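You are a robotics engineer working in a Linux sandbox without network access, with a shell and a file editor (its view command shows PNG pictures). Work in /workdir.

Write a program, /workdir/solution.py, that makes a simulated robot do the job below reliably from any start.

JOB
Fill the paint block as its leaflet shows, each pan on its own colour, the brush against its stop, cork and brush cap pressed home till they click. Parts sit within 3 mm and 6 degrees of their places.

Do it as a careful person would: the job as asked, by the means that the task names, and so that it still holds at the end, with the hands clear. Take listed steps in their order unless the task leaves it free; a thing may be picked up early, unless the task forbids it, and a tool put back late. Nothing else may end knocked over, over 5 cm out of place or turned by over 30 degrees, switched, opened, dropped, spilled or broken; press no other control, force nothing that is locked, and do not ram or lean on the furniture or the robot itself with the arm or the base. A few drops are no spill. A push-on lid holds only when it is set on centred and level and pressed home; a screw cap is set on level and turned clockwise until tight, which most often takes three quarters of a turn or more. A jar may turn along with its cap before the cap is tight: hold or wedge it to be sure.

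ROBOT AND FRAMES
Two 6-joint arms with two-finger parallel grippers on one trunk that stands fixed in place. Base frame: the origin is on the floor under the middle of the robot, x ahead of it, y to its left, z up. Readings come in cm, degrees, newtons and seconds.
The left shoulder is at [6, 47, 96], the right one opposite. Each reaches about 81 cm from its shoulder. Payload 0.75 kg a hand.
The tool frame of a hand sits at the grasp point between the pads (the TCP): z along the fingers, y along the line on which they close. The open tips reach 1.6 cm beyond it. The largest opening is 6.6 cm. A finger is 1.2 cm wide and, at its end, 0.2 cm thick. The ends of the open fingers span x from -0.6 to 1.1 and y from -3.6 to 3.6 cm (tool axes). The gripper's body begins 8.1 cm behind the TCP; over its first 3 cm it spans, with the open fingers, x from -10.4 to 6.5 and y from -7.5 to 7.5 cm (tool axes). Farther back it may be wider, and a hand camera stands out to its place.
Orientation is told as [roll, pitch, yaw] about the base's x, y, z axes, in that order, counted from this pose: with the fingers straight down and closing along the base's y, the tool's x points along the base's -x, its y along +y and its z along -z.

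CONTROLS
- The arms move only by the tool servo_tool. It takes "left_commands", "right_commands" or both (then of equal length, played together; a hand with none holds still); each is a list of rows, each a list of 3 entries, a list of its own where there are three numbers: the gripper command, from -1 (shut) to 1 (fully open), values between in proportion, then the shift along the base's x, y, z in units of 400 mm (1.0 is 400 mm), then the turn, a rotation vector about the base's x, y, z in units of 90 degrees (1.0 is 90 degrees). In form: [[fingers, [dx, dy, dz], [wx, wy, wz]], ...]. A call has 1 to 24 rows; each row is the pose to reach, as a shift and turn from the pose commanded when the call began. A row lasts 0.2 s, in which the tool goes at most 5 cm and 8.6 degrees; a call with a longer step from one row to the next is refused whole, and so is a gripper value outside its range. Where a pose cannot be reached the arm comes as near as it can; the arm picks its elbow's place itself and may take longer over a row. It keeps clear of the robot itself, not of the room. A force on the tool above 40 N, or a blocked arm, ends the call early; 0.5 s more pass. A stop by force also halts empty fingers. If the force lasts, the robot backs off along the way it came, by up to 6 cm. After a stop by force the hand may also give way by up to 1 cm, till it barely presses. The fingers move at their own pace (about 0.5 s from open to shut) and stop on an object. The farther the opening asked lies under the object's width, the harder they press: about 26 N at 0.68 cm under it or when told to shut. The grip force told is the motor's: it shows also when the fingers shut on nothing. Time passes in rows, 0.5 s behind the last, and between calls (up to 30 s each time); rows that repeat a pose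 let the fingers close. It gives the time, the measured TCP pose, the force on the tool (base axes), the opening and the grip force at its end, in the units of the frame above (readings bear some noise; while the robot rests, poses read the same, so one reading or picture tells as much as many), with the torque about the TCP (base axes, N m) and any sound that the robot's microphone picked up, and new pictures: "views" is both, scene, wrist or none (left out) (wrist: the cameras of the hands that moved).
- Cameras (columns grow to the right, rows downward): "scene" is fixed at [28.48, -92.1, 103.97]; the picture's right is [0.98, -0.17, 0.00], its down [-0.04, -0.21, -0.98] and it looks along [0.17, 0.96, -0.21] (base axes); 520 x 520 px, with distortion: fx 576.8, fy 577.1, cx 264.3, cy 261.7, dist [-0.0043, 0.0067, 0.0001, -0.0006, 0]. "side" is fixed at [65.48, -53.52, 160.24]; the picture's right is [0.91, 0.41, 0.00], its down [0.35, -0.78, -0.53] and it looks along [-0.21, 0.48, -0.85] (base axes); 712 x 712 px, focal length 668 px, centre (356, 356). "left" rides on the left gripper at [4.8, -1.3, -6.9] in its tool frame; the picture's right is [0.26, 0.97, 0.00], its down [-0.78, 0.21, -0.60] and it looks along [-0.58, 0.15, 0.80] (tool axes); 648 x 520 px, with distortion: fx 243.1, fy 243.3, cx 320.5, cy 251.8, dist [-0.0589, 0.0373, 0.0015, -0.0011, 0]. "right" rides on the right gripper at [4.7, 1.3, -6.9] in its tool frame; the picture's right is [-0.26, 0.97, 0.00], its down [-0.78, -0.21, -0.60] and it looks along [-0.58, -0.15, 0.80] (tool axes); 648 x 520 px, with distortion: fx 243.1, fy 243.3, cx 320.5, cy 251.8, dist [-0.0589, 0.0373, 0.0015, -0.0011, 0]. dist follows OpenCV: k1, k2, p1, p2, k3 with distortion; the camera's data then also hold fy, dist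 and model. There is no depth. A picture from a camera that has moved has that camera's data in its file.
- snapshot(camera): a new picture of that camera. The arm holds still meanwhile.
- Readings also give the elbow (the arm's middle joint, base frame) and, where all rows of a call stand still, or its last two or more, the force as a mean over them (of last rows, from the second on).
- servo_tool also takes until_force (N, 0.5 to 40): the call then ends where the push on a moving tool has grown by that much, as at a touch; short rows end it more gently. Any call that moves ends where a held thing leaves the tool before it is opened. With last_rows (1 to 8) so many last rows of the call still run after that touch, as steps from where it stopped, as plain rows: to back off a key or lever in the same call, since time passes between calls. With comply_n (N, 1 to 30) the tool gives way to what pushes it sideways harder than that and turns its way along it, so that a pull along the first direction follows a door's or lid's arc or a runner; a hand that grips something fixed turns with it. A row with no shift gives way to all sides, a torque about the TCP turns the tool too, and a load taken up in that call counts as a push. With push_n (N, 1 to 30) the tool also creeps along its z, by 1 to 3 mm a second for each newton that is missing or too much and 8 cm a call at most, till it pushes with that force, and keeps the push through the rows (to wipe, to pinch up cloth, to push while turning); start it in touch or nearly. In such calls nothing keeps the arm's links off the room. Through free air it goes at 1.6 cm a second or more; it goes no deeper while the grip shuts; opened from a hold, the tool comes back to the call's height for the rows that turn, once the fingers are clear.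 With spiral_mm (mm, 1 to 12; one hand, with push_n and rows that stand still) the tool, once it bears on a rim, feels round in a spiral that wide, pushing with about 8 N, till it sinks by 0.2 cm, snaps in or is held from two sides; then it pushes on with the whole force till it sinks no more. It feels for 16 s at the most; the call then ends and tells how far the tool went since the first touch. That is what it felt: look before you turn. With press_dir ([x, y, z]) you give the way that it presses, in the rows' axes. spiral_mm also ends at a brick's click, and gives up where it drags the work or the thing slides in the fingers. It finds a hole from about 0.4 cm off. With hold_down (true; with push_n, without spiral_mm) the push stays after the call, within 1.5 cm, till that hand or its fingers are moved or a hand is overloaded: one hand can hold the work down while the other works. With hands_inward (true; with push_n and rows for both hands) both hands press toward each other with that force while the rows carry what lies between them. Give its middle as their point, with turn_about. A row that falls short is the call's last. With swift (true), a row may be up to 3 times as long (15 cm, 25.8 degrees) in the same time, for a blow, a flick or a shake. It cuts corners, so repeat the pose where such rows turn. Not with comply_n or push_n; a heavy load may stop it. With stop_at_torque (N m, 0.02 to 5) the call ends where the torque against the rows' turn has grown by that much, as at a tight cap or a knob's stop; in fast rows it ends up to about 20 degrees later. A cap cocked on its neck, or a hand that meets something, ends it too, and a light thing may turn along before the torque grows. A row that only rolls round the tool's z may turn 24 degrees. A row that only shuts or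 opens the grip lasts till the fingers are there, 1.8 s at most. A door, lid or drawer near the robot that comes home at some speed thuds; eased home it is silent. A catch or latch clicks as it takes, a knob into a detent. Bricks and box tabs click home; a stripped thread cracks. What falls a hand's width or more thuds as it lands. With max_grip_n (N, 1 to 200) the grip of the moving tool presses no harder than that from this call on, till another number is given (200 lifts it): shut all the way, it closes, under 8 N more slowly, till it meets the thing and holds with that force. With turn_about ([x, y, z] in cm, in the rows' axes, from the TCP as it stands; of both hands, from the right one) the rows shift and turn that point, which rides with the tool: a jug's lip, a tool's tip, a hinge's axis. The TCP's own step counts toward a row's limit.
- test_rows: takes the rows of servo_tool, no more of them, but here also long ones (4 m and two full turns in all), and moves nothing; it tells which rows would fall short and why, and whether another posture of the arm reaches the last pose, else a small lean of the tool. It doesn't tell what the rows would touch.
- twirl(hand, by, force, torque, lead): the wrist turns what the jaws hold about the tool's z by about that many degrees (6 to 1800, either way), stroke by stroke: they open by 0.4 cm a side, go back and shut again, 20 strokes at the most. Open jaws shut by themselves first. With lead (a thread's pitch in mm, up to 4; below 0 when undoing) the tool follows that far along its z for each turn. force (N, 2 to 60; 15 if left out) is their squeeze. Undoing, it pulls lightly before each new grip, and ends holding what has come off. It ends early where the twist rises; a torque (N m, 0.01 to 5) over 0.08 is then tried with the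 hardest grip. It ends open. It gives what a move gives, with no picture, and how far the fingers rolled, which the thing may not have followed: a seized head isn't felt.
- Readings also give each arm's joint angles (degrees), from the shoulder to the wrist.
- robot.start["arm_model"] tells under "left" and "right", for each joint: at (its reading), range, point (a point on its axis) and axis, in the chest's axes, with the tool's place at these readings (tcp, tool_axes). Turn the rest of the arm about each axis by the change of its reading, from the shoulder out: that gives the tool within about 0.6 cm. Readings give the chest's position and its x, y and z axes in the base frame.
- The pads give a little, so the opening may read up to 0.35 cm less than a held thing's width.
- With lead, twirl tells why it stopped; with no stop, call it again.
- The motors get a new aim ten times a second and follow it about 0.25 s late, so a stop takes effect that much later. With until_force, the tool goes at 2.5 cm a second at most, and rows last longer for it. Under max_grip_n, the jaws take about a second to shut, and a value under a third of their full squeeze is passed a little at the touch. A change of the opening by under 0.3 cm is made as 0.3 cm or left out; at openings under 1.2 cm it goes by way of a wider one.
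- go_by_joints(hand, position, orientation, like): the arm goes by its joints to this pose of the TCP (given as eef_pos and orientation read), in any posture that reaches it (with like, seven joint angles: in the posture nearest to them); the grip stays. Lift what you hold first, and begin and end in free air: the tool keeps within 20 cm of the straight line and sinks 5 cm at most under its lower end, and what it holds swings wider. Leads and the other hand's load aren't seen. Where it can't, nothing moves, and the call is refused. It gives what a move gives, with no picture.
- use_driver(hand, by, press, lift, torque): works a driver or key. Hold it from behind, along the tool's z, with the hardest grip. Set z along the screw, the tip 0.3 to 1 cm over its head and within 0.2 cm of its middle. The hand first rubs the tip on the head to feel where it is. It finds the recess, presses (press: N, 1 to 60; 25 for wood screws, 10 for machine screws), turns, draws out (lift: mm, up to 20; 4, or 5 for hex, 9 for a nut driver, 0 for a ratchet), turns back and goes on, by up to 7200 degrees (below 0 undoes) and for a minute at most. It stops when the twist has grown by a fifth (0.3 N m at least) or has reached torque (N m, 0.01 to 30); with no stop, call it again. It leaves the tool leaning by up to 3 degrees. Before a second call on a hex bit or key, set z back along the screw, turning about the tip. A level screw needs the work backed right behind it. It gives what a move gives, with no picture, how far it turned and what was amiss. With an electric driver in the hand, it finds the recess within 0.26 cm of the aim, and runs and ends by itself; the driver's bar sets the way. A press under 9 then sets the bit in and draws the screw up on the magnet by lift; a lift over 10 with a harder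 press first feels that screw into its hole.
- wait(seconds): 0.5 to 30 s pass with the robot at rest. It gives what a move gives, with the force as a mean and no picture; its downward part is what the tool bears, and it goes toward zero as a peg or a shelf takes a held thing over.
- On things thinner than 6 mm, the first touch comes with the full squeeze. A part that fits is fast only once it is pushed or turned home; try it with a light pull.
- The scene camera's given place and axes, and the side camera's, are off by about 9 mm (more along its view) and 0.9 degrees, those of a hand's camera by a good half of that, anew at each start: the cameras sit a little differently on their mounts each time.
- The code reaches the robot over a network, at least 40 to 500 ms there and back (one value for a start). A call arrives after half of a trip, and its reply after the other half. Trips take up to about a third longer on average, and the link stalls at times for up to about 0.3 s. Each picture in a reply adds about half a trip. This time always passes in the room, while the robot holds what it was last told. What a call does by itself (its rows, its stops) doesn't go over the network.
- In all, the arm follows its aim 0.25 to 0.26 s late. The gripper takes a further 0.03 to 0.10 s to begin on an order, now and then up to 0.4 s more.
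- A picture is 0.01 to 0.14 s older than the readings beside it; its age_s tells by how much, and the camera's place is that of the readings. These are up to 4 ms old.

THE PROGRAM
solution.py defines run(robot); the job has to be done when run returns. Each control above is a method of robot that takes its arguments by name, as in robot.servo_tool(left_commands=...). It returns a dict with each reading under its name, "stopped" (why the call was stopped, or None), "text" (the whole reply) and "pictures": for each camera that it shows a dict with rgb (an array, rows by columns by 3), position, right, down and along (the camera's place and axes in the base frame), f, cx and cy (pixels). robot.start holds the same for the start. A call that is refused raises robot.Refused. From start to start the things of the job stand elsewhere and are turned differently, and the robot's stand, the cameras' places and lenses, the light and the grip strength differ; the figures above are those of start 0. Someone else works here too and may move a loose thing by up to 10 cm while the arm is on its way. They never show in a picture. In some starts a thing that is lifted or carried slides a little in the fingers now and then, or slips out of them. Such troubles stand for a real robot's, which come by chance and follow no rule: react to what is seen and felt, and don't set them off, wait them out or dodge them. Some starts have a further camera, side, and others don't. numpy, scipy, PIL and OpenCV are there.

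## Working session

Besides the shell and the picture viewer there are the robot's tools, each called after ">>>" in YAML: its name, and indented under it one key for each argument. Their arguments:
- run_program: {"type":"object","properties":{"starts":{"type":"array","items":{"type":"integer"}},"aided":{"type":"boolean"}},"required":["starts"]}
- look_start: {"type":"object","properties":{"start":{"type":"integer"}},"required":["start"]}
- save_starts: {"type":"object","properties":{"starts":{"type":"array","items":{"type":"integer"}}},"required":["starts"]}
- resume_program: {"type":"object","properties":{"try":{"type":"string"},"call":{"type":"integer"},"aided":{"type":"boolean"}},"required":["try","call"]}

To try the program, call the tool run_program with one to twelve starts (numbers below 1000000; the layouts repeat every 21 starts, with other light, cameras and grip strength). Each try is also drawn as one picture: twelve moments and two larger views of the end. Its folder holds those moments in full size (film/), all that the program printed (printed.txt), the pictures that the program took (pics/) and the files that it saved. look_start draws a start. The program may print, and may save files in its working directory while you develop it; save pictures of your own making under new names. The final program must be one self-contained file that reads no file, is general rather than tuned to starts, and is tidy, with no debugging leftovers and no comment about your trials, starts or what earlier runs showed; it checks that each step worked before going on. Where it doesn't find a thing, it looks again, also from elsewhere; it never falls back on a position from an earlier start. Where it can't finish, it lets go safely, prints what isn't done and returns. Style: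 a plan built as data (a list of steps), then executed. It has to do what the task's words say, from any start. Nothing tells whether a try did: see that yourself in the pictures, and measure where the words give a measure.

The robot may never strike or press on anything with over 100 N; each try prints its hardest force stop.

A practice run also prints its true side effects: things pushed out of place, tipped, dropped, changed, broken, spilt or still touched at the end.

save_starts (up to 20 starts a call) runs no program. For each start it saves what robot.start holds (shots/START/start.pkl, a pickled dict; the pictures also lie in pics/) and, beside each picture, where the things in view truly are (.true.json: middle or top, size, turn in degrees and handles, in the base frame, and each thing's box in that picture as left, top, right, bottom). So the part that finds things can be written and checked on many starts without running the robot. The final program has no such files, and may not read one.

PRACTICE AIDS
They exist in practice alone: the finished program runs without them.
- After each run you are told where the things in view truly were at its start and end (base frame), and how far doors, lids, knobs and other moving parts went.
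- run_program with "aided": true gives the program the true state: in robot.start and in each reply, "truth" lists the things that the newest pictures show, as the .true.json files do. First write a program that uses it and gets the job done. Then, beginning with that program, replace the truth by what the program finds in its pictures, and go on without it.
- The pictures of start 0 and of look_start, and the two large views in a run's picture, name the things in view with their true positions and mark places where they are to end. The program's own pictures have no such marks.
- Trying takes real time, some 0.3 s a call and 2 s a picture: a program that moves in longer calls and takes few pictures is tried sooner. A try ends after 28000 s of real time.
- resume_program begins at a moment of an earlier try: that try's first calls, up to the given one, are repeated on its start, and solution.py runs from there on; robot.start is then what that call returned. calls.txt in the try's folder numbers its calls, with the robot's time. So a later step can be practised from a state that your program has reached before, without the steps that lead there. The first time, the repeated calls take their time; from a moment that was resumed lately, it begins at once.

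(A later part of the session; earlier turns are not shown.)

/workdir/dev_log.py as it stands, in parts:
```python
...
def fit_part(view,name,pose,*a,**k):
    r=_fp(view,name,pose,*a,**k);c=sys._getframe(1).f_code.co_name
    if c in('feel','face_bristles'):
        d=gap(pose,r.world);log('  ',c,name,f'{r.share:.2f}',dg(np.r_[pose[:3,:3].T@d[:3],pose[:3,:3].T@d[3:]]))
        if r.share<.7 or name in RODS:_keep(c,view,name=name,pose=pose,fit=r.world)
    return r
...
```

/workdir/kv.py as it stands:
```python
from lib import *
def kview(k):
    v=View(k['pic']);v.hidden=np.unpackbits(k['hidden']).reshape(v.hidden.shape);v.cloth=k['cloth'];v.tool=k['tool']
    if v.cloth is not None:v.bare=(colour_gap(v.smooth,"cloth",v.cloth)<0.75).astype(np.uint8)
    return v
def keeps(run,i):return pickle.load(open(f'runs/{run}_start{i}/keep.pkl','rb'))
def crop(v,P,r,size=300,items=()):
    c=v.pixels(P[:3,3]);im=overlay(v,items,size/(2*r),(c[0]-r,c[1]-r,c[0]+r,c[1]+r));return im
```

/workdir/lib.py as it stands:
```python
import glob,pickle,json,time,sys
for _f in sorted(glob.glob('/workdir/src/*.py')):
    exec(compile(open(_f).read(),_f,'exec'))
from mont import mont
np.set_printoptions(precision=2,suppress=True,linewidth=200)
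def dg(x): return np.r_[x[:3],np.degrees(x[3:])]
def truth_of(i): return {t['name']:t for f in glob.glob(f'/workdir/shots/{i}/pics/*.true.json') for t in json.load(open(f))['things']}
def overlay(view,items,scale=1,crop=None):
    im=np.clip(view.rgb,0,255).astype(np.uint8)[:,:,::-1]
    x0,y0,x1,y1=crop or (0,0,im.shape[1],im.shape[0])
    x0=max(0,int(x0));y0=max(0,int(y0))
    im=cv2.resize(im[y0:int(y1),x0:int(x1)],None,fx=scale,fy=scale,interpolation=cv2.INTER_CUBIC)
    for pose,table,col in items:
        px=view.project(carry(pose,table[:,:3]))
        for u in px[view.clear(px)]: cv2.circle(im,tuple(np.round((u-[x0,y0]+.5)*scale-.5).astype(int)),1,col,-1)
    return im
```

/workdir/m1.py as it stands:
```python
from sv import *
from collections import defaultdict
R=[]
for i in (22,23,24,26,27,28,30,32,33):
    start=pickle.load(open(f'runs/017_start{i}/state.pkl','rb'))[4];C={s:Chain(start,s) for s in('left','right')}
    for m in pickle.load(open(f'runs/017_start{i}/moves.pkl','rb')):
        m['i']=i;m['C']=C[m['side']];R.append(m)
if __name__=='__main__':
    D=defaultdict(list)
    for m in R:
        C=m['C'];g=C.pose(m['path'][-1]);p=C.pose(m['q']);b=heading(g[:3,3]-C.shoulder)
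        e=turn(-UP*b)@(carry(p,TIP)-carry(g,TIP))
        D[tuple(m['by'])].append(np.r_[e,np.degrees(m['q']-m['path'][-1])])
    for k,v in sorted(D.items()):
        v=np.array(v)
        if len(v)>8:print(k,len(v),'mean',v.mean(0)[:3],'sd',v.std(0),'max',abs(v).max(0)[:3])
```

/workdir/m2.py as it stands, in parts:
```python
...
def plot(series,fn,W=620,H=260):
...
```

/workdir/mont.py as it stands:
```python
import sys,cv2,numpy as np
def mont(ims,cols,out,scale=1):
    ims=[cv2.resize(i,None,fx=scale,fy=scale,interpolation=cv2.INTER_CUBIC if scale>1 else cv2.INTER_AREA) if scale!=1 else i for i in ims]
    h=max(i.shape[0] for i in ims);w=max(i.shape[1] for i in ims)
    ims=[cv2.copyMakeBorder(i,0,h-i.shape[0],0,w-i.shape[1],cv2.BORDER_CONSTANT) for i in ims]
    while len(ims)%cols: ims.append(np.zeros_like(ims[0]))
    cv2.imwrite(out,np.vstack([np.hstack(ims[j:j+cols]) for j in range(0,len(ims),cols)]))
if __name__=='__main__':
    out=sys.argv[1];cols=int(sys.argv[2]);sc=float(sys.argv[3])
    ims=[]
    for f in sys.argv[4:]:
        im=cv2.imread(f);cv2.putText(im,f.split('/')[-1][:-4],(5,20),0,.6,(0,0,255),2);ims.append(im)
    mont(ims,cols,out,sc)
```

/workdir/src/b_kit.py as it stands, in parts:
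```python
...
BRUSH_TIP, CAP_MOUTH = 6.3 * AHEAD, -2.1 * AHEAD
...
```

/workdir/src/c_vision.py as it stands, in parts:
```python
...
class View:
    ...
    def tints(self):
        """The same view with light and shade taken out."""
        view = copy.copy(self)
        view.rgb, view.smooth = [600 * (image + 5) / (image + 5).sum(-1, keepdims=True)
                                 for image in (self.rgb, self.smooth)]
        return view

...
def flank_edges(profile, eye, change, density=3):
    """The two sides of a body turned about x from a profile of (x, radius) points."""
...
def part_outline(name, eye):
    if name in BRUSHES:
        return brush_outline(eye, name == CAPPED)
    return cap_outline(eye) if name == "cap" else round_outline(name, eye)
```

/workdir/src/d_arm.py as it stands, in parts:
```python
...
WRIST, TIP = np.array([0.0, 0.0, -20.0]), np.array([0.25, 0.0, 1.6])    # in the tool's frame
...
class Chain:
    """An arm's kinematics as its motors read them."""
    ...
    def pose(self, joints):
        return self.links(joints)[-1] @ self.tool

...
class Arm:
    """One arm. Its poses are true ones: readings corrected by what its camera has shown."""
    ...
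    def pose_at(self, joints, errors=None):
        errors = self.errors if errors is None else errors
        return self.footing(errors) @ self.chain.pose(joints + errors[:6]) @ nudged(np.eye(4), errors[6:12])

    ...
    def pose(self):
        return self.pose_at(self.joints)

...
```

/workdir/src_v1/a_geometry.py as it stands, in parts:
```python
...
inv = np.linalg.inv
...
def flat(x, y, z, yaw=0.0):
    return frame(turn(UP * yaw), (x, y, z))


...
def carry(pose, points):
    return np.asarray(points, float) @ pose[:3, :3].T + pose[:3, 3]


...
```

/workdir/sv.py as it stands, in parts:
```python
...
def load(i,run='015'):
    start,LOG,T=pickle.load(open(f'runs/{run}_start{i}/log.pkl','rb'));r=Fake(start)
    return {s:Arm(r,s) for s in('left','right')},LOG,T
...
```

View /workdir/my/q1.png

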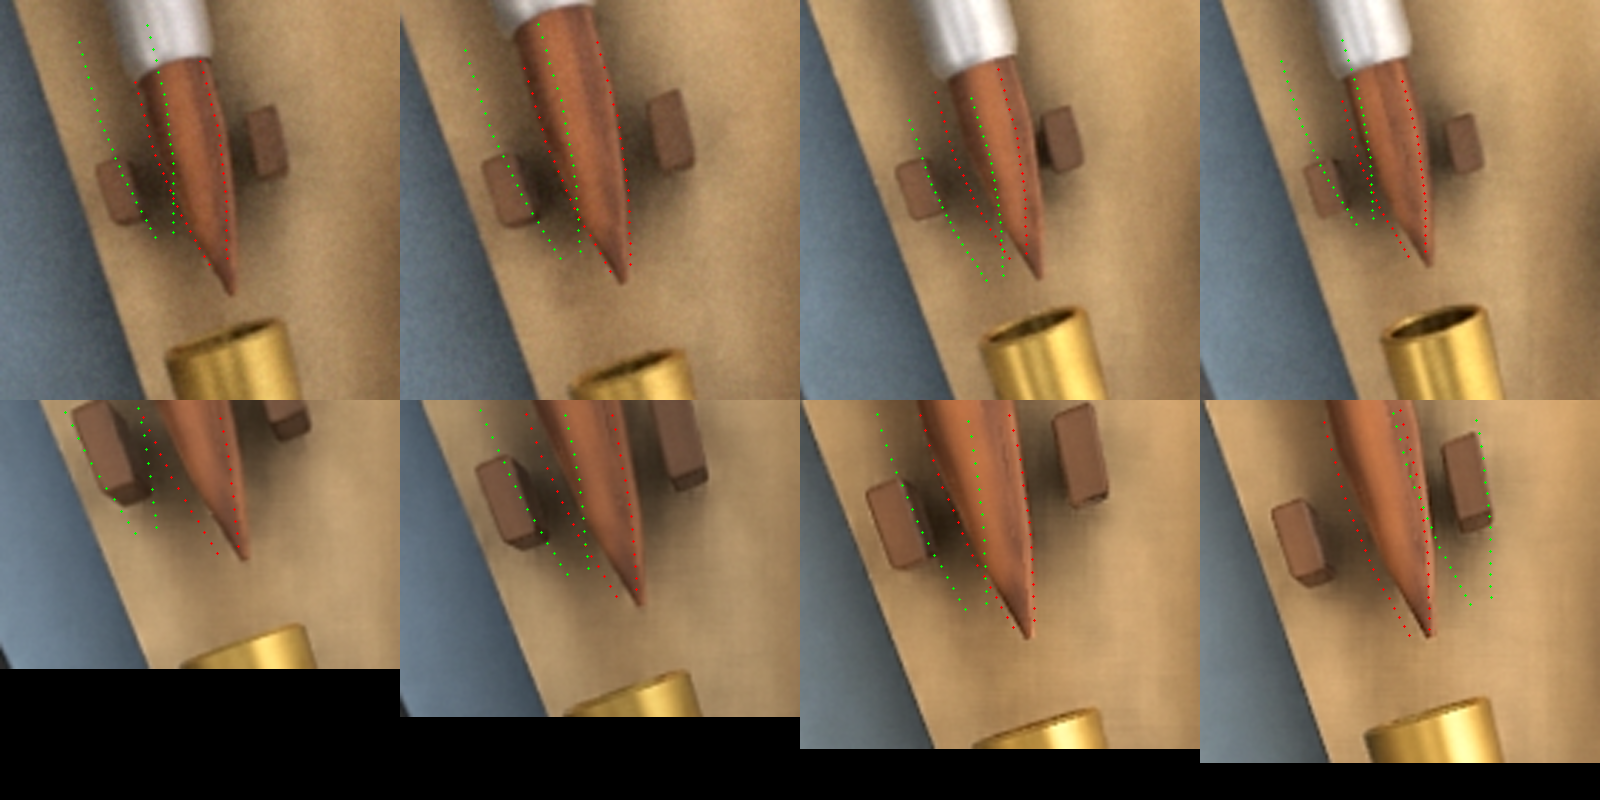

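```bash
cd /workdir && cat > q2.py <<'E'
from kv import *
ims=[]
def bo(eye):
    return np.vstack([flank_edges([(4.25, 0.38), (4.9, 0.39), (5.5, 0.3), (6.2, 0.07)], eye, (-1, 0.7, 0.3), 10)])
for i in (1,2,3,4,5,6,24,26):
    ks=[k for k in keeps('018',i) if k['tag']=='face_bristles']
    for n,k in enumerate(ks):
        v=kview(k);P=k['pose']@flat(5.5,0,0)
        f=fit_part(v.tints(),'brush',k['pose'],[0.3, 0.4, 0.05], [0.01, 0.3, 2], [0.6, 0.7, 0],outline=bo)
        print(i,f'{f.share:.2f} {f.loose_share:.2f}',f.sought,carry(inv(k['pose'])@f.world,BRUSH_TIP))
        items=[(inv(v.pose)@p,bo(carry(inv(p),v.pose[:3,3])),c) for p,c in((f.world,(0,255,0)),)]
        if n<1:ims.append(crop(v,P,70,400,items))
        if n==1 and i in(1,4,5,24):t=v.tints();t.rgb=(t.rgb-[240,200,140])*3+128;ims.append(crop(t,P,70,400,items))
mont(ims,4,'my/q1.png')
E
python q2.py
```

```text
1 0.77 0.95 44 [6.53 0.08 0.02]
1 0.80 0.98 44 [6.31 0.01 0.04]
1 0.80 0.93 44 [ 6.33 -0.08  0.04]
1 0.73 0.91 44 [ 6.28 -0.03  0.02]
2 0.98 1.00 44 [6.33 0.13 0.04]
2 0.89 1.00 44 [6.3  0.03 0.04]
2 0.84 0.98 44 [ 6.29 -0.02  0.04]
2 0.84 1.00 44 [6.27 0.03 0.03]
3 0.93 1.00 44 [6.3  0.06 0.01]
3 0.89 0.98 44 [ 6.25  0.06 -0.02]
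3 0.89 1.00 44 [ 6.23  0.05 -0.01]
3 0.80 0.98 44 [6.24 0.1  0.04]
4 0.66 0.93 44 [6.41 0.18 0.02]
4 0.93 1.00 44 [6.29 0.13 0.01]
4 0.89 1.00 44 [6.3  0.03 0.01]
4 0.93 1.00 44 [ 6.28 -0.02  0.01]
5 1.00 1.00 24 [6.27 0.15 0.  ]
5 1.00 1.00 32 [6.28 0.12 0.  ]
5 0.91 1.00 22 [ 6.26  0.   -0.  ]
5 0.83 1.00 24 [ 6.23  0.14 -0.  ]
6 0.86 1.00 44 [6.32 0.19 0.01]
6 0.84 1.00 43 [6.39 0.17 0.03]
6 0.74 0.98 43 [ 6.29 -0.04  0.03]
6 0.77 1.00 44 [6.31 0.07 0.03]
24 0.81 0.94 36 [6.26 0.03 0.02]
24 0.75 0.93 40 [6.22 0.12 0.02]
24 0.85 0.95 40 [6.2  0.07 0.02]
24 0.75 0.98 44 [ 6.3  -0.05  0.03]
26 0.73 1.00 44 [6.38 0.05 0.03]
26 0.86 1.00 44 [6.42 0.27 0.02]
26 0.82 1.00 44 [ 6.25  0.02 -0.01]
```

View /workdir/my/q1.png

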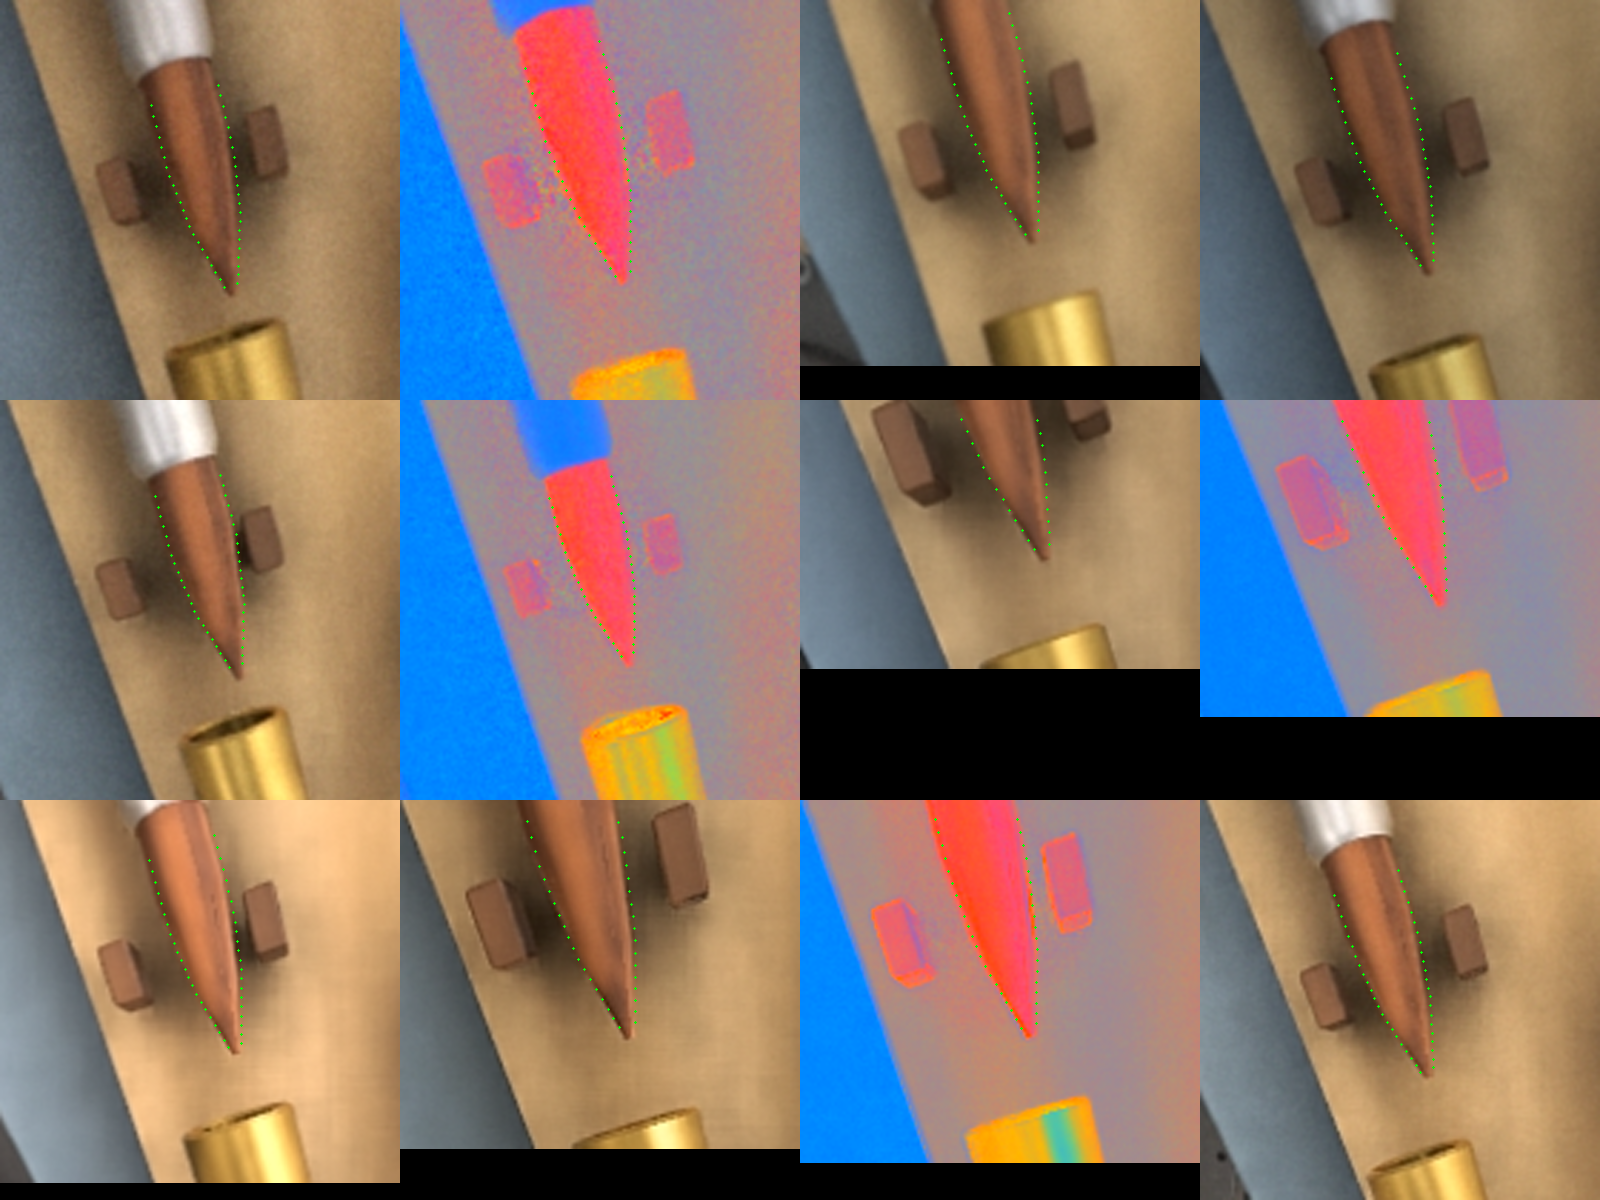

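```bash
cd /workdir && grep -n "TROUBLE" -B9 runs/018_start6/dev.txt | head -50; echo; grep -n "against its stop \[" -B12 runs/018_start5/dev.txt; grep -n "sits badly" -B10 runs/018_start26/dev.txt; grep -h chi runs/018_start*/dev.txt | head -40
```

```text
50-[33]    picked True 2.65 [0.37 0.   0.2  0.25 0.81 0.48]
51-[34]    block left 0.80/0.80 49 [ 0.44 -0.48 -0.16 -0.54 -0.23  0.21]
52-[34]    feel green 1.00 [-0.01 -0.02 -0.02 -0.51 -0.15 -0.  ]
53-[37]    block left 0.89/0.93 106 [ 0.2  -0.06 -0.04  0.06 -0.12  0.08]
54-[37]    sight green 1.00 0.99 [41.5  19.62 73.98] [-0.07 -0.08  0.03  0.09 -0.22  0.  ]
55-[37]    put down
56-[37] route [[57.2, -6.8, -92.5], [51.2, -6.8, -92.5], [45.2, 2.0, -92.5]] []
57-[37] stroke right [-0.38 -1.22  1.29] lean 20 6.1 [ 51.24  -6.78 -92.45]
58-[39]    block right 0.94/1.00 307 [ 0.06 -0.05  0.02 -0.01  0.08  0.26]
59:[43] TROUBLE the block's wall is not between the fingers ['act', 'draw_block_near', 'drag']
60-[43] == make safe t 33
61-[44] == look over the table t 33
62-[44] block [ 57.3   -6.82 -92.19] front 35.75 {'red': [45.2, 15.5], 'orange': [58.5, 23.2], 'yellow': [50.6, 16.1], 'blue': [63.6, 17.0], 'purple': [45.5, 25.4], 'pink': [60.3, 7.3], 'black': [52.8, 24.4], 'brown': [37.6, 16.2], 'pot': [66.3, -37.1], 'cork': [53.5, -24.6], 'brush': [40.8, -22.9], 'cap': [46.0, -33.2], 'dish': [53.0, -31.6], 'green': [41.5, 19.6]} []
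63-[44] == draw the block near t 33
64-[44] route [[57.3, -6.8, -92.2], [51.3, -6.8, -92.2], [45.2, 2.0, -92.2]] []
65-[44] stroke right [-0.38 -1.22  1.29] lean 20 6.1 [ 51.27  -6.82 -92.19]
66-[45]    block right 0.95/1.00 330 [-0.03  0.03  0.   -0.    0.06 -0.  ]
67:[48] TROUBLE the block's wall is not between the fingers ['act', 'draw_block_near', 'drag']
--
115-[96]    mouth False [122.2  107.66  58.36] [255.   252.23 176.29] [ 45.98 -33.25  74.66] 40.304096929327955
116-[96] pick cap right at [ 45.98 -33.25  74.66] lean 0 swerve -159
117-[98]    block right 0.00/0.00 0 [-0.9   1.09  0.    0.   -0.   -0.  ]
118-[98]    sight cap 0.65 0.63 [ 45.88 -33.35  74.59] [-0.1  -0.1  -0.08 -0.1   0.11  0.92]
119-[102]    picked True 1.21 [ 0.01  0.   -0.08 -0.27  0.05 -0.38]
120-[103]    block right 0.81/0.91 124 [ 0.02 -0.01  0.06  0.61 -0.28  0.  ]
121-[103]    feel cap 0.80 [-0.06 -0.   -0.14 -0.   -5.69  0.14]
122-[104]    face_bristles brush 0.24 [-0.06 -0.36 -0.01  0.    0.03 -0.37]
123-[104]    feel cap 1.00 [-0.01  0.01  0.    0.    1.24  0.16]
124:[104] TROUBLE the cap doesn't come in front of the bristles ['act', 'cap_brush', 'g', 'face_bristles']
--
151-[126]    mouth True [23.16  9.11  1.54] [255.   248.59 169.52] [ 44.63 -14.12  74.59] 39.69694390274549
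152-[126] pick cap right at [ 44.63 -14.12  74.59] lean 0 swerve -1
153-[127]    block right 0.83/0.87 60 [ 0.06  0.07 -0.22 -0.84 -0.96 -0.63]
154-[127]    sight cap 0.99 0.97 [ 44.52 -14.22  74.61] [-0.12 -0.09  0.03  1.07 -1.25  0.89]
155-[130]    picked True 1.21 [ 0.12  0.   -0.14  0.34  0.05  0.29]
156-[132]    block right 0.86/0.96 118 [ 0.03 -0.02  0.05  0.68 -0.47  0.09]
157-[132]    feel cap 0.83 [ 0.   -0.01 -0.11 -0.   -3.39  0.42]
158-[133]    face_bristles brush 0.33 [ 0.02 -0.6  -0.   -0.    0.02  2.08]
159-[133]    feel cap 0.98 [-0.01  0.01 -0.02 -0.   -0.29  0.64]
160:[133] TROUBLE the cap doesn't come in front of the bristles ['act', 'cap_brush', 'g', 'face_bristles']
--
188-[154] pick cap right at [ 45.23 -14.19  74.59] lean 0 swerve 0
189-[155]    block right 0.79/0.82 56 [ 0.05  0.07 -0.06 -0.14 -0.73 -0.42]
190-[155]    sight cap 0.99 0.97 [ 45.14 -14.26  74.63] [-0.09 -0.08  0.05  1.   -1.19  0.26]
191-[158]    picked True 1.21 [ 0.27  0.   -0.05 -0.08  0.65  0.03]
192-[160]    block right 0.86/0.98 120 [-0.02 -0.05  0.13  0.99 -0.32  0.09]
193-[160]    chi 30 True [ 46.27   1.01 -96.06]
194-[160]    feel cap 0.81 [ 0.05 -0.01 -0.16 -0.   -5.63  0.68]
195-[161]    face_bristles brush 0.38 [ 0.04 -0.78 -0.   -0.    0.02  1.8 ]
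196-[161]    feel cap 0.96 [-0.02  0.01  0.01  0.    1.29  0.27]

192-[157] == lay the brush against its stop t 41
193-[157] pick brush right at [38.79 -1.13 76.25] lean 15 swerve -145
194-[158]    block right 0.95/0.97 186 [ 0.    0.01 -0.01 -0.11  0.06 -0.14]
195-[158]    seated? brush 0.89 0.38 [-0.03  0.15 -0.01  1.22 -0.    0.09]
196-[161]    picked True 1.17 [-0.12  0.   -0.2   0.44 -0.01 -0.01]
197-[162]    block right 0.93/0.97 121 [-0.01  0.01 -0.   -0.    0.03  0.07]
198-[162]    feel brush 0.73 [-0.05  0.   -0.31  0.   -0.8  -0.31]
199-[167]    guide swerve -145 [0.56 0.01 0.42] F[1 0 1] | [-0.18  0.06  0.48] F[-4 -6  2] | [-0.29  0.2   0.33] F[-4 -7  3]
200-[168]    press [('right', array([0., 0., 0.]), array([39.03, -0.23, 76.44]), [-1.1, -0.2, -0.8])]
201-[170]    block right 0.95/0.99 200 [ 0.02  0.02  0.02 -0.04  0.04 -0.17]
202-[170]    seated? brush 0.79 0.32 [ 0.29  0.25  0.11  3.59 -0.03  0.07]
203-[170]    inspect brush [-0.26  0.29  0.11  0.    3.59  0.08]
204:[170] TROUBLE the brush doesn't lie against its stop ['act', 'lay']
97-[81]    block right 0.40/0.55 47 [ 0.1  -1.38  0.13 -0.42  3.88  4.17]
98-[81]    sight cap 0.56 0.39 [ 44.05 -32.42  74.61] [-0.12 -0.02 -0.03 -0.04 -0.03 -0.01]
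99-[81]    mouth False [115.26 101.53  52.93] [253.08 239.89 159.58] [ 44.05 -32.42  74.61] 133.52320731853848
100-[81] pick cap right at [ 44.05 -32.42  74.61] lean 0 swerve -67
101-[83]    block right 0.00/0.00 0 [-1.  1.  0.  0.  0. -0.]
102-[83]    sight cap 0.96 0.95 [ 44.22 -32.45  74.62] [ 0.17 -0.03  0.01 -0.13 -0.12  0.23]
103-[86]    picked True 1.22 [0.21 0.   0.03 0.72 0.41 0.38]
104-[87]    block right 0.92/1.00 138 [ 0.07  0.05  0.05  0.34 -0.18 -0.01]
105-[87]    feel cap 0.49 [-0.16  0.04  0.35  0.   11.23  0.03]
106-[87]    feel cap 0.57 [-0.18  0.05  0.47 -0.   14.06 -0.86]
107:[87] TROUBLE the cap sits badly in the fingers ['act', 'cap_brush', 'bring']
[152]    chi 48 True [ 46.99   2.55 -91.45]
[93]    chi 88 True [ 46.11   1.06 -98.4 ]
[103]    chi 27 True [ 45.77   3.98 -90.2 ]
[131]    chi 28 True [ 45.76   3.98 -90.31]
[160]    chi 30 True [ 46.27   1.01 -96.06]
```

```bash
cd /workdir && cat > q3.py <<'E'
from kv import *
ims=[]
def po(n,v,p):return (inv(v.pose)@p,part_outline(n,carry(inv(p),v.pose[:3,3])))
for i,n in ((5,170),(5,158),(26,87),(1,67),(4,94)):
    for k in keeps('018',i):
        if k['n']==n:
            v=kview(k)
            items=[(*po(k['name'],v,p),c) for p,c in((k['pose'],(0,0,255)),(k['fit'],(0,255,0)))]
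            ims.append(crop(v,k['pose'],200 if k['name']=='brush' else 110,520,items))
mont(ims,3,'my/q1.png')
M=pickle.load(open('runs/018_start6/moves.pkl','rb'))
st=pickle.load(open('runs/018_start6/state.pkl','rb'))
a=Arm(type('R',(),dict(start=st[4]))(),'right');a.errors=st[3][1]
for m in M:
    if 38<=m['n']<=53 and m['side']=='right':print(m['n'],m['by'],carry(a.pose_at(m['path'][-1]),TIP),carry(a.pose_at(m['q']),TIP),m['F'],np.degrees(m['sag']))
E
python q3.py; sed -n 38,56p runs/018_start6/calls.txt | cut -c1-200
```

```text
38 ['travel', 'drag', 'draw_block_near'] [56.24 -6.1  79.29] [55.47 -5.81 77.76] [-5.0, -4.5, 1.3] [ 0.76  0.73 -0.11 -1.29 -0.66  1.41]
39 ['move', 'reach', 'descend'] [56.29 -6.15 76.1 ] [56.37 -5.75 75.72] [-5.5, -4.1, 1.8] [ 0.47  0.36 -1.28 -1.31 -0.25  1.26]
40 ['move', 'reach', 'descend'] [56.29 -6.15 76.1 ] [56.05 -6.41 75.3 ] [6.2, 5.4, -2.4] [ 0.35 -0.01 -1.07 -1.32  0.14  1.33]
41 ['move', 'descend', 'drag'] [56.29 -6.15 75.3 ] [56.53 -6.04 75.71] [-4.0, -2.8, 1.5] [ 0.36 -0.37 -1.28 -1.32  0.31  1.3 ]
42 ['grip', 'drag', 'draw_block_near'] [56.53 -6.04 75.71] [56.63 -5.99 75.72] [-0.8, -0.4, 1.2] [ 0.35 -0.27 -1.13 -1.35  0.27  1.38]
43 ['lift', 'recover', 'act'] [56.64 -6.   78.22] [56.8  -5.9  78.34] [6.4, 4.0, -2.5] [ 0.35 -0.27 -1.13 -1.35  0.27  1.38]
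44 ['travel', 'drag', 'draw_block_near'] [56.3  -6.15 79.3 ] [55.88 -6.48 78.6 ] [0.7, 0.6, -2.4] [ 0.35 -0.33 -1.06 -1.34  0.47  1.34]
45 ['move', 'reach', 'descend'] [56.26 -6.12 76.1 ] [56.25 -6.18 76.04] [1.0, -0.8, 0.0] [ 0.36 -0.5  -1.19 -1.35  0.27  1.31]
46 ['move', 'descend', 'drag'] [56.26 -6.12 75.3 ] [56.44 -5.83 75.94] [-1.6, 0.1, 1.3] [ 0.36 -0.39 -1.2  -1.34  0.41  1.36]
47 ['grip', 'drag', 'draw_block_near'] [56.44 -5.83 75.94] [56.37 -5.85 75.78] [-2.0, -1.8, 1.7] [ 0.36  0.09 -1.27 -1.37  0.57  1.31]
48 ['lift', 'recover', 'act'] [56.37 -5.85 78.28] [56.22 -5.92 77.78] [3.6, 1.5, -1.3] [ 0.36  0.09 -1.27 -1.37  0.57  1.31]
49 ['travel', 'drag', 'draw_block_near'] [56.27 -6.13 79.3 ] [56.41 -6.06 79.81] [7.2, 5.2, -1.7] [ 0.36 -0.43 -1.16 -1.46  0.32  1.31]
50 ['move', 'reach', 'descend'] [56.27 -6.14 76.1 ] [56.3  -6.14 76.24] [0.4, -0.9, 2.4] [ 0.34 -0.37 -1.02 -1.41  0.04  1.32]
51 ['move', 'descend', 'drag'] [56.27 -6.14 75.3 ] [56.34 -6.01 75.31] [-4.2, -3.5, 1.2] [ 0.34 -0.01 -1.21 -1.41  0.33  1.2 ]
52 ['grip', 'drag', 'draw_block_near'] [56.34 -6.01 75.31] [56.36 -6.01 75.28] [-6.1, -4.8, 1.2] [ 0.34  0.09 -1.52 -1.42  0.44  1.13]
53 ['drag', 'draw_block_near', 'act'] [50.34 -6.   75.29] [51.06 -6.45 75.3 ] [7.3, 3.7, -2.1] [ 0.34  0.09 -1.52 -1.42  0.44  1.13]
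38 140.3 s servo_tool
39 145.7 s servo_tool
40 147.5 s servo_tool
41 148.6 s servo_tool
42 149.8 s servo_tool
43 151.6 s servo_tool
44 153.1 s servo_tool
45 155.1 s servo_tool
46 157.2 s servo_tool
47 158.6 s servo_tool
48 160.4 s servo_tool
49 162.0 s servo_tool
50 164.0 s servo_tool
51 166.4 s servo_tool
52 167.9 s servo_tool
53 169.5 s servo_tool
54 172.5 s servo_tool
55 174.7 s servo_tool
56 176.3 s servo_tool
```

View /workdir/my/q1.png

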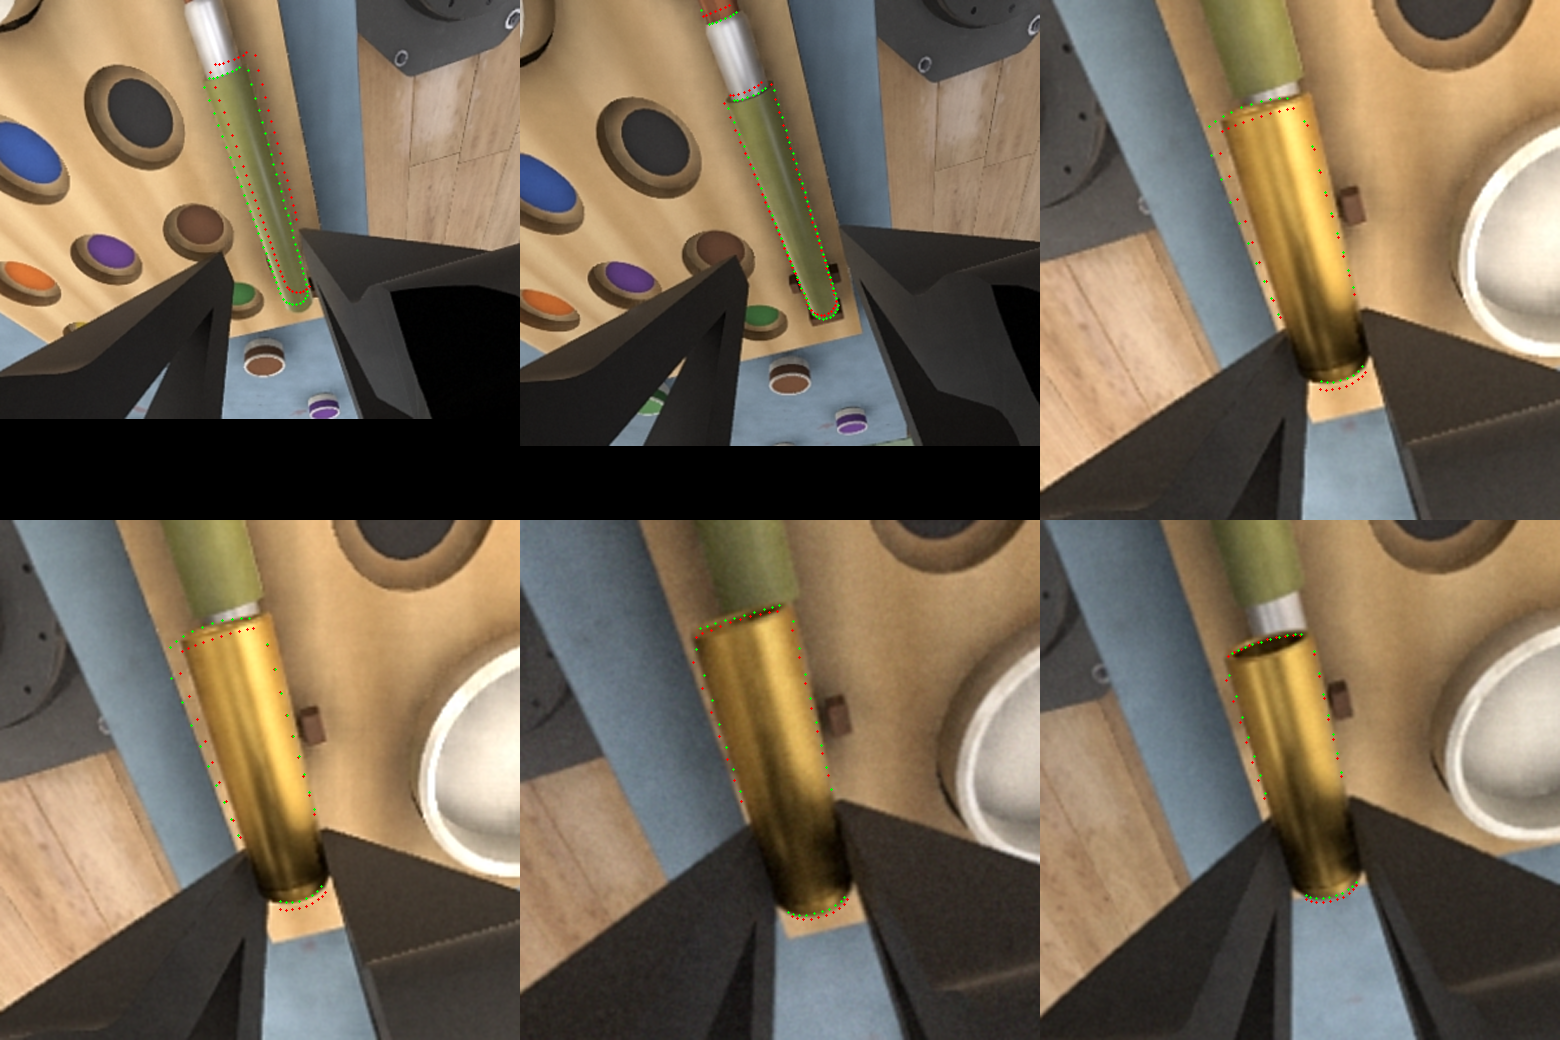

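```bash
cd /workdir && cat m3.py; cat m2.py | head -40
```

```text
from m2 import *
from scipy.optimize import least_squares
keys=sorted({(m['i'],m['side']) for m in R if m['i'] not in(24,30)})
rows=[]
for m in R:
    if (m['i'],m['side']) not in keys or not(m['by'][0]=='travel' or m['by'][1]=='descend' or m['by'][0]=='lift'):continue
    C=m['C'];T,J=C.motion(m['aim']);Ji=inv(J)
    B=Ji@block_diag(np.eye(3),T[:3,:3])   # joint change for offset (base shift, tool turn)
    P=np.vstack([m['q0'],m['path'][:-1],m['q']]);L=C.links(m['q']);pts=np.einsum('nij,nj->ni',L[:-1,:3,:3],C.points)+L[:-1,:3,3]
    b=along(m['q'][0]);tool=C.pose(m['q'])
    rad=np.array([(pts[2]-pts[1])@b,(pts[4]-pts[2])@b,(tool[:3,3]-pts[4])@b])/30
    s=np.zeros(6)
    PP=np.vstack([m['q0'],m['path']])
    for j in range(6):
        p=PP[:,j];d=np.sign(p[-1]-p[-2]);k=len(p)-1
        while k>0 and np.sign(p[k]-p[k-1])==d:k-=1
        run=np.degrees(p[-1]-p[k]);run2=np.degrees(m['q'][j]-p[k])
        s[j]=d if min(abs(run),run2*d)>.4 and abs(run)<6 else 0
    rows.append((keys.index((m['i'],m['side'])),B,np.degrees(m['aim']-m['q']),s,rad,m))
K=len(keys);A=[];y=[];tag=[]
NF=8
for k,B,lead,s,rad,m in rows:
    for j in range(6):
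        if s[j]:
            a=np.zeros(6*K+6*NF);a[6*k:6*k+6]=-B[j]*np.r_[[57.3]*3,[1]*3]
            a[6*K+NF*j:6*K+NF*(j+1)]=np.r_[1,rad,s[j],s[j]*rad]*([1]*8 if j in(1,2,4) else [0,0,0,0,1,0,0,0])*([0]+[1]*7)
            A.append(a);y.append(lead[j]);tag.append((j,k,s[j],m['n']))
A=np.array(A);y=np.array(y);tag=np.array(tag);w=np.ones(len(y))
for it in range(5):
    x=np.linalg.lstsq(np.vstack([A*w[:,None],.02*np.eye(A.shape[1])]),np.r_[y*w,np.zeros(A.shape[1])],rcond=None)[0];r=y-A@x;w=1/np.sqrt(1+(r/.3)**2)
for k in range(K):print(keys[k],x[6*k:6*k+6])
for j in range(6):print(j,(tag[:,0]==j).sum(),x[6*K+NF*j:6*K+NF*(j+1)],'sd',r[tag[:,0]==j].std().round(2),'mad',np.median(abs(r[tag[:,0]==j])).round(2))
plot([(f'j{j}',tag[tag[:,0]==j,1]+tag[tag[:,0]==j,3]/300,r[tag[:,0]==j],[(255,0,0) if s>0 else (0,0,255) for s in tag[tag[:,0]==j,2]]) for j in range(6)],'my/g1.png')
for i in (22,23,26):
    st=pickle.load(open(f'runs/017_start{i}/state.pkl','rb'))[4];print(i,st['left_eef_pos'],st['left_orientation'],st['right_eef_pos'],st['right_orientation'])
from m1 import *
def plot(series,fn,W=620,H=260):
    ims=[]
    for title,xs,ys,cols in series:
        im=np.full((H,W,3),255,np.uint8);x0,x1=np.percentile(xs,[0,100]);y0,y1=np.percentile(ys,[0.3,99.7])
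        Y=lambda y:int(H-10-(y-y0)/(y1-y0+1e-9)*(H-30))
        for g in np.arange(np.ceil(y0*2)/2,y1,0.5):cv2.line(im,(0,Y(g)),(W,Y(g)),(220,220,220));cv2.putText(im,f'{g:.1f}',(0,Y(g)),0,.35,(0,0,0))
        for x,y,c in zip(xs,ys,cols):cv2.circle(im,(int(30+(x-x0)/(x1-x0+1e-9)*(W-40)),Y(y)),2,c,-1)
        cv2.putText(im,f'{title} x {x0:.1f}..{x1:.1f}',(40,12),0,.45,(0,0,0));ims.append(im)
    mont(ims,2,fn,1)
if __name__=='__main__':
    free=[m for m in R if m['i']!=24 and (m['by'][0]=='travel' or m['by'][1]=='descend')]
    S=[]
    for j in range(6):
        xs,ys,cs=[],[],[]
        for m in free:
            P=np.vstack([m['q0'],m['path']])[:,j];d=np.sign(P[-1]-P[-2]);k=len(P)-1
            while k>0 and np.sign(P[k]-P[k-1])==d:k-=1
            run=np.degrees(P[-1]-P[k])
            xs.append(np.sign(run)*np.sqrt(min(abs(run),16)));ys.append(np.degrees(m['aim'][j]-m['q'][j]));cs.append((255,0,0) if m['side']=='left' else (0,0,255))
        S.append((f'joint {j} lead vs sqrt(last run)',xs,ys,cs))
    plot(S,'my/g1.png')
```

```bash
cd /workdir && cat m1.py | head -30; cat > m4.py <<'E'
from lib import *
from m2 import plot
R=[]
for f in sorted(glob.glob('runs/01[78]_start*/moves.pkl')):
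    st=pickle.load(open(f.replace('moves','state'),'rb'))[4];C={s:Chain(st,s) for s in('left','right')}
    for m in pickle.load(open(f,'rb')):m['run']=f[5:8]+'_'+f.split('start')[1].split('/')[0];m['C']=C[m['side']];R.append(m)
if __name__=='__main__':
  S=[]
  for run in('018_6','018_1','018_4','017_22'):
    for j in(1,2):
        xs,ys,cs=[],[],[]
        for m in R:
            if m['run']==run and m['side']=='right' and(m['by'][0] in('travel','lift') or 'descend' in m['by']):
                P=np.vstack([m['q0'],m['path']])[:,j];d=np.sign(P[-1]-P[-2]);k=len(P)-1
                while k>0 and np.sign(P[k]-P[k-1])==d:k-=1
                moved=np.degrees(m['q'][j]-P[k])*d
                xs.append(m['n']);ys.append(np.degrees(m['aim'][j]-m['q'][j]));cs.append((190,190,190) if moved<.15 else (255,0,0) if d>0 else (0,0,255))
        S.append((f'{run} j{j}',xs,ys,cs))
  plot(S,'my/g1.png')
E
python m4.py
```

```text
from sv import *
from collections import defaultdict
R=[]
for i in (22,23,24,26,27,28,30,32,33):
    start=pickle.load(open(f'runs/017_start{i}/state.pkl','rb'))[4];C={s:Chain(start,s) for s in('left','right')}
    for m in pickle.load(open(f'runs/017_start{i}/moves.pkl','rb')):
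        m['i']=i;m['C']=C[m['side']];R.append(m)
if __name__=='__main__':
    D=defaultdict(list)
    for m in R:
        C=m['C'];g=C.pose(m['path'][-1]);p=C.pose(m['q']);b=heading(g[:3,3]-C.shoulder)
        e=turn(-UP*b)@(carry(p,TIP)-carry(g,TIP))
        D[tuple(m['by'])].append(np.r_[e,np.degrees(m['q']-m['path'][-1])])
    for k,v in sorted(D.items()):
        v=np.array(v)
        if len(v)>8:print(k,len(v),'mean',v.mean(0)[:3],'sd',v.std(0),'max',abs(v).max(0)[:3])
```

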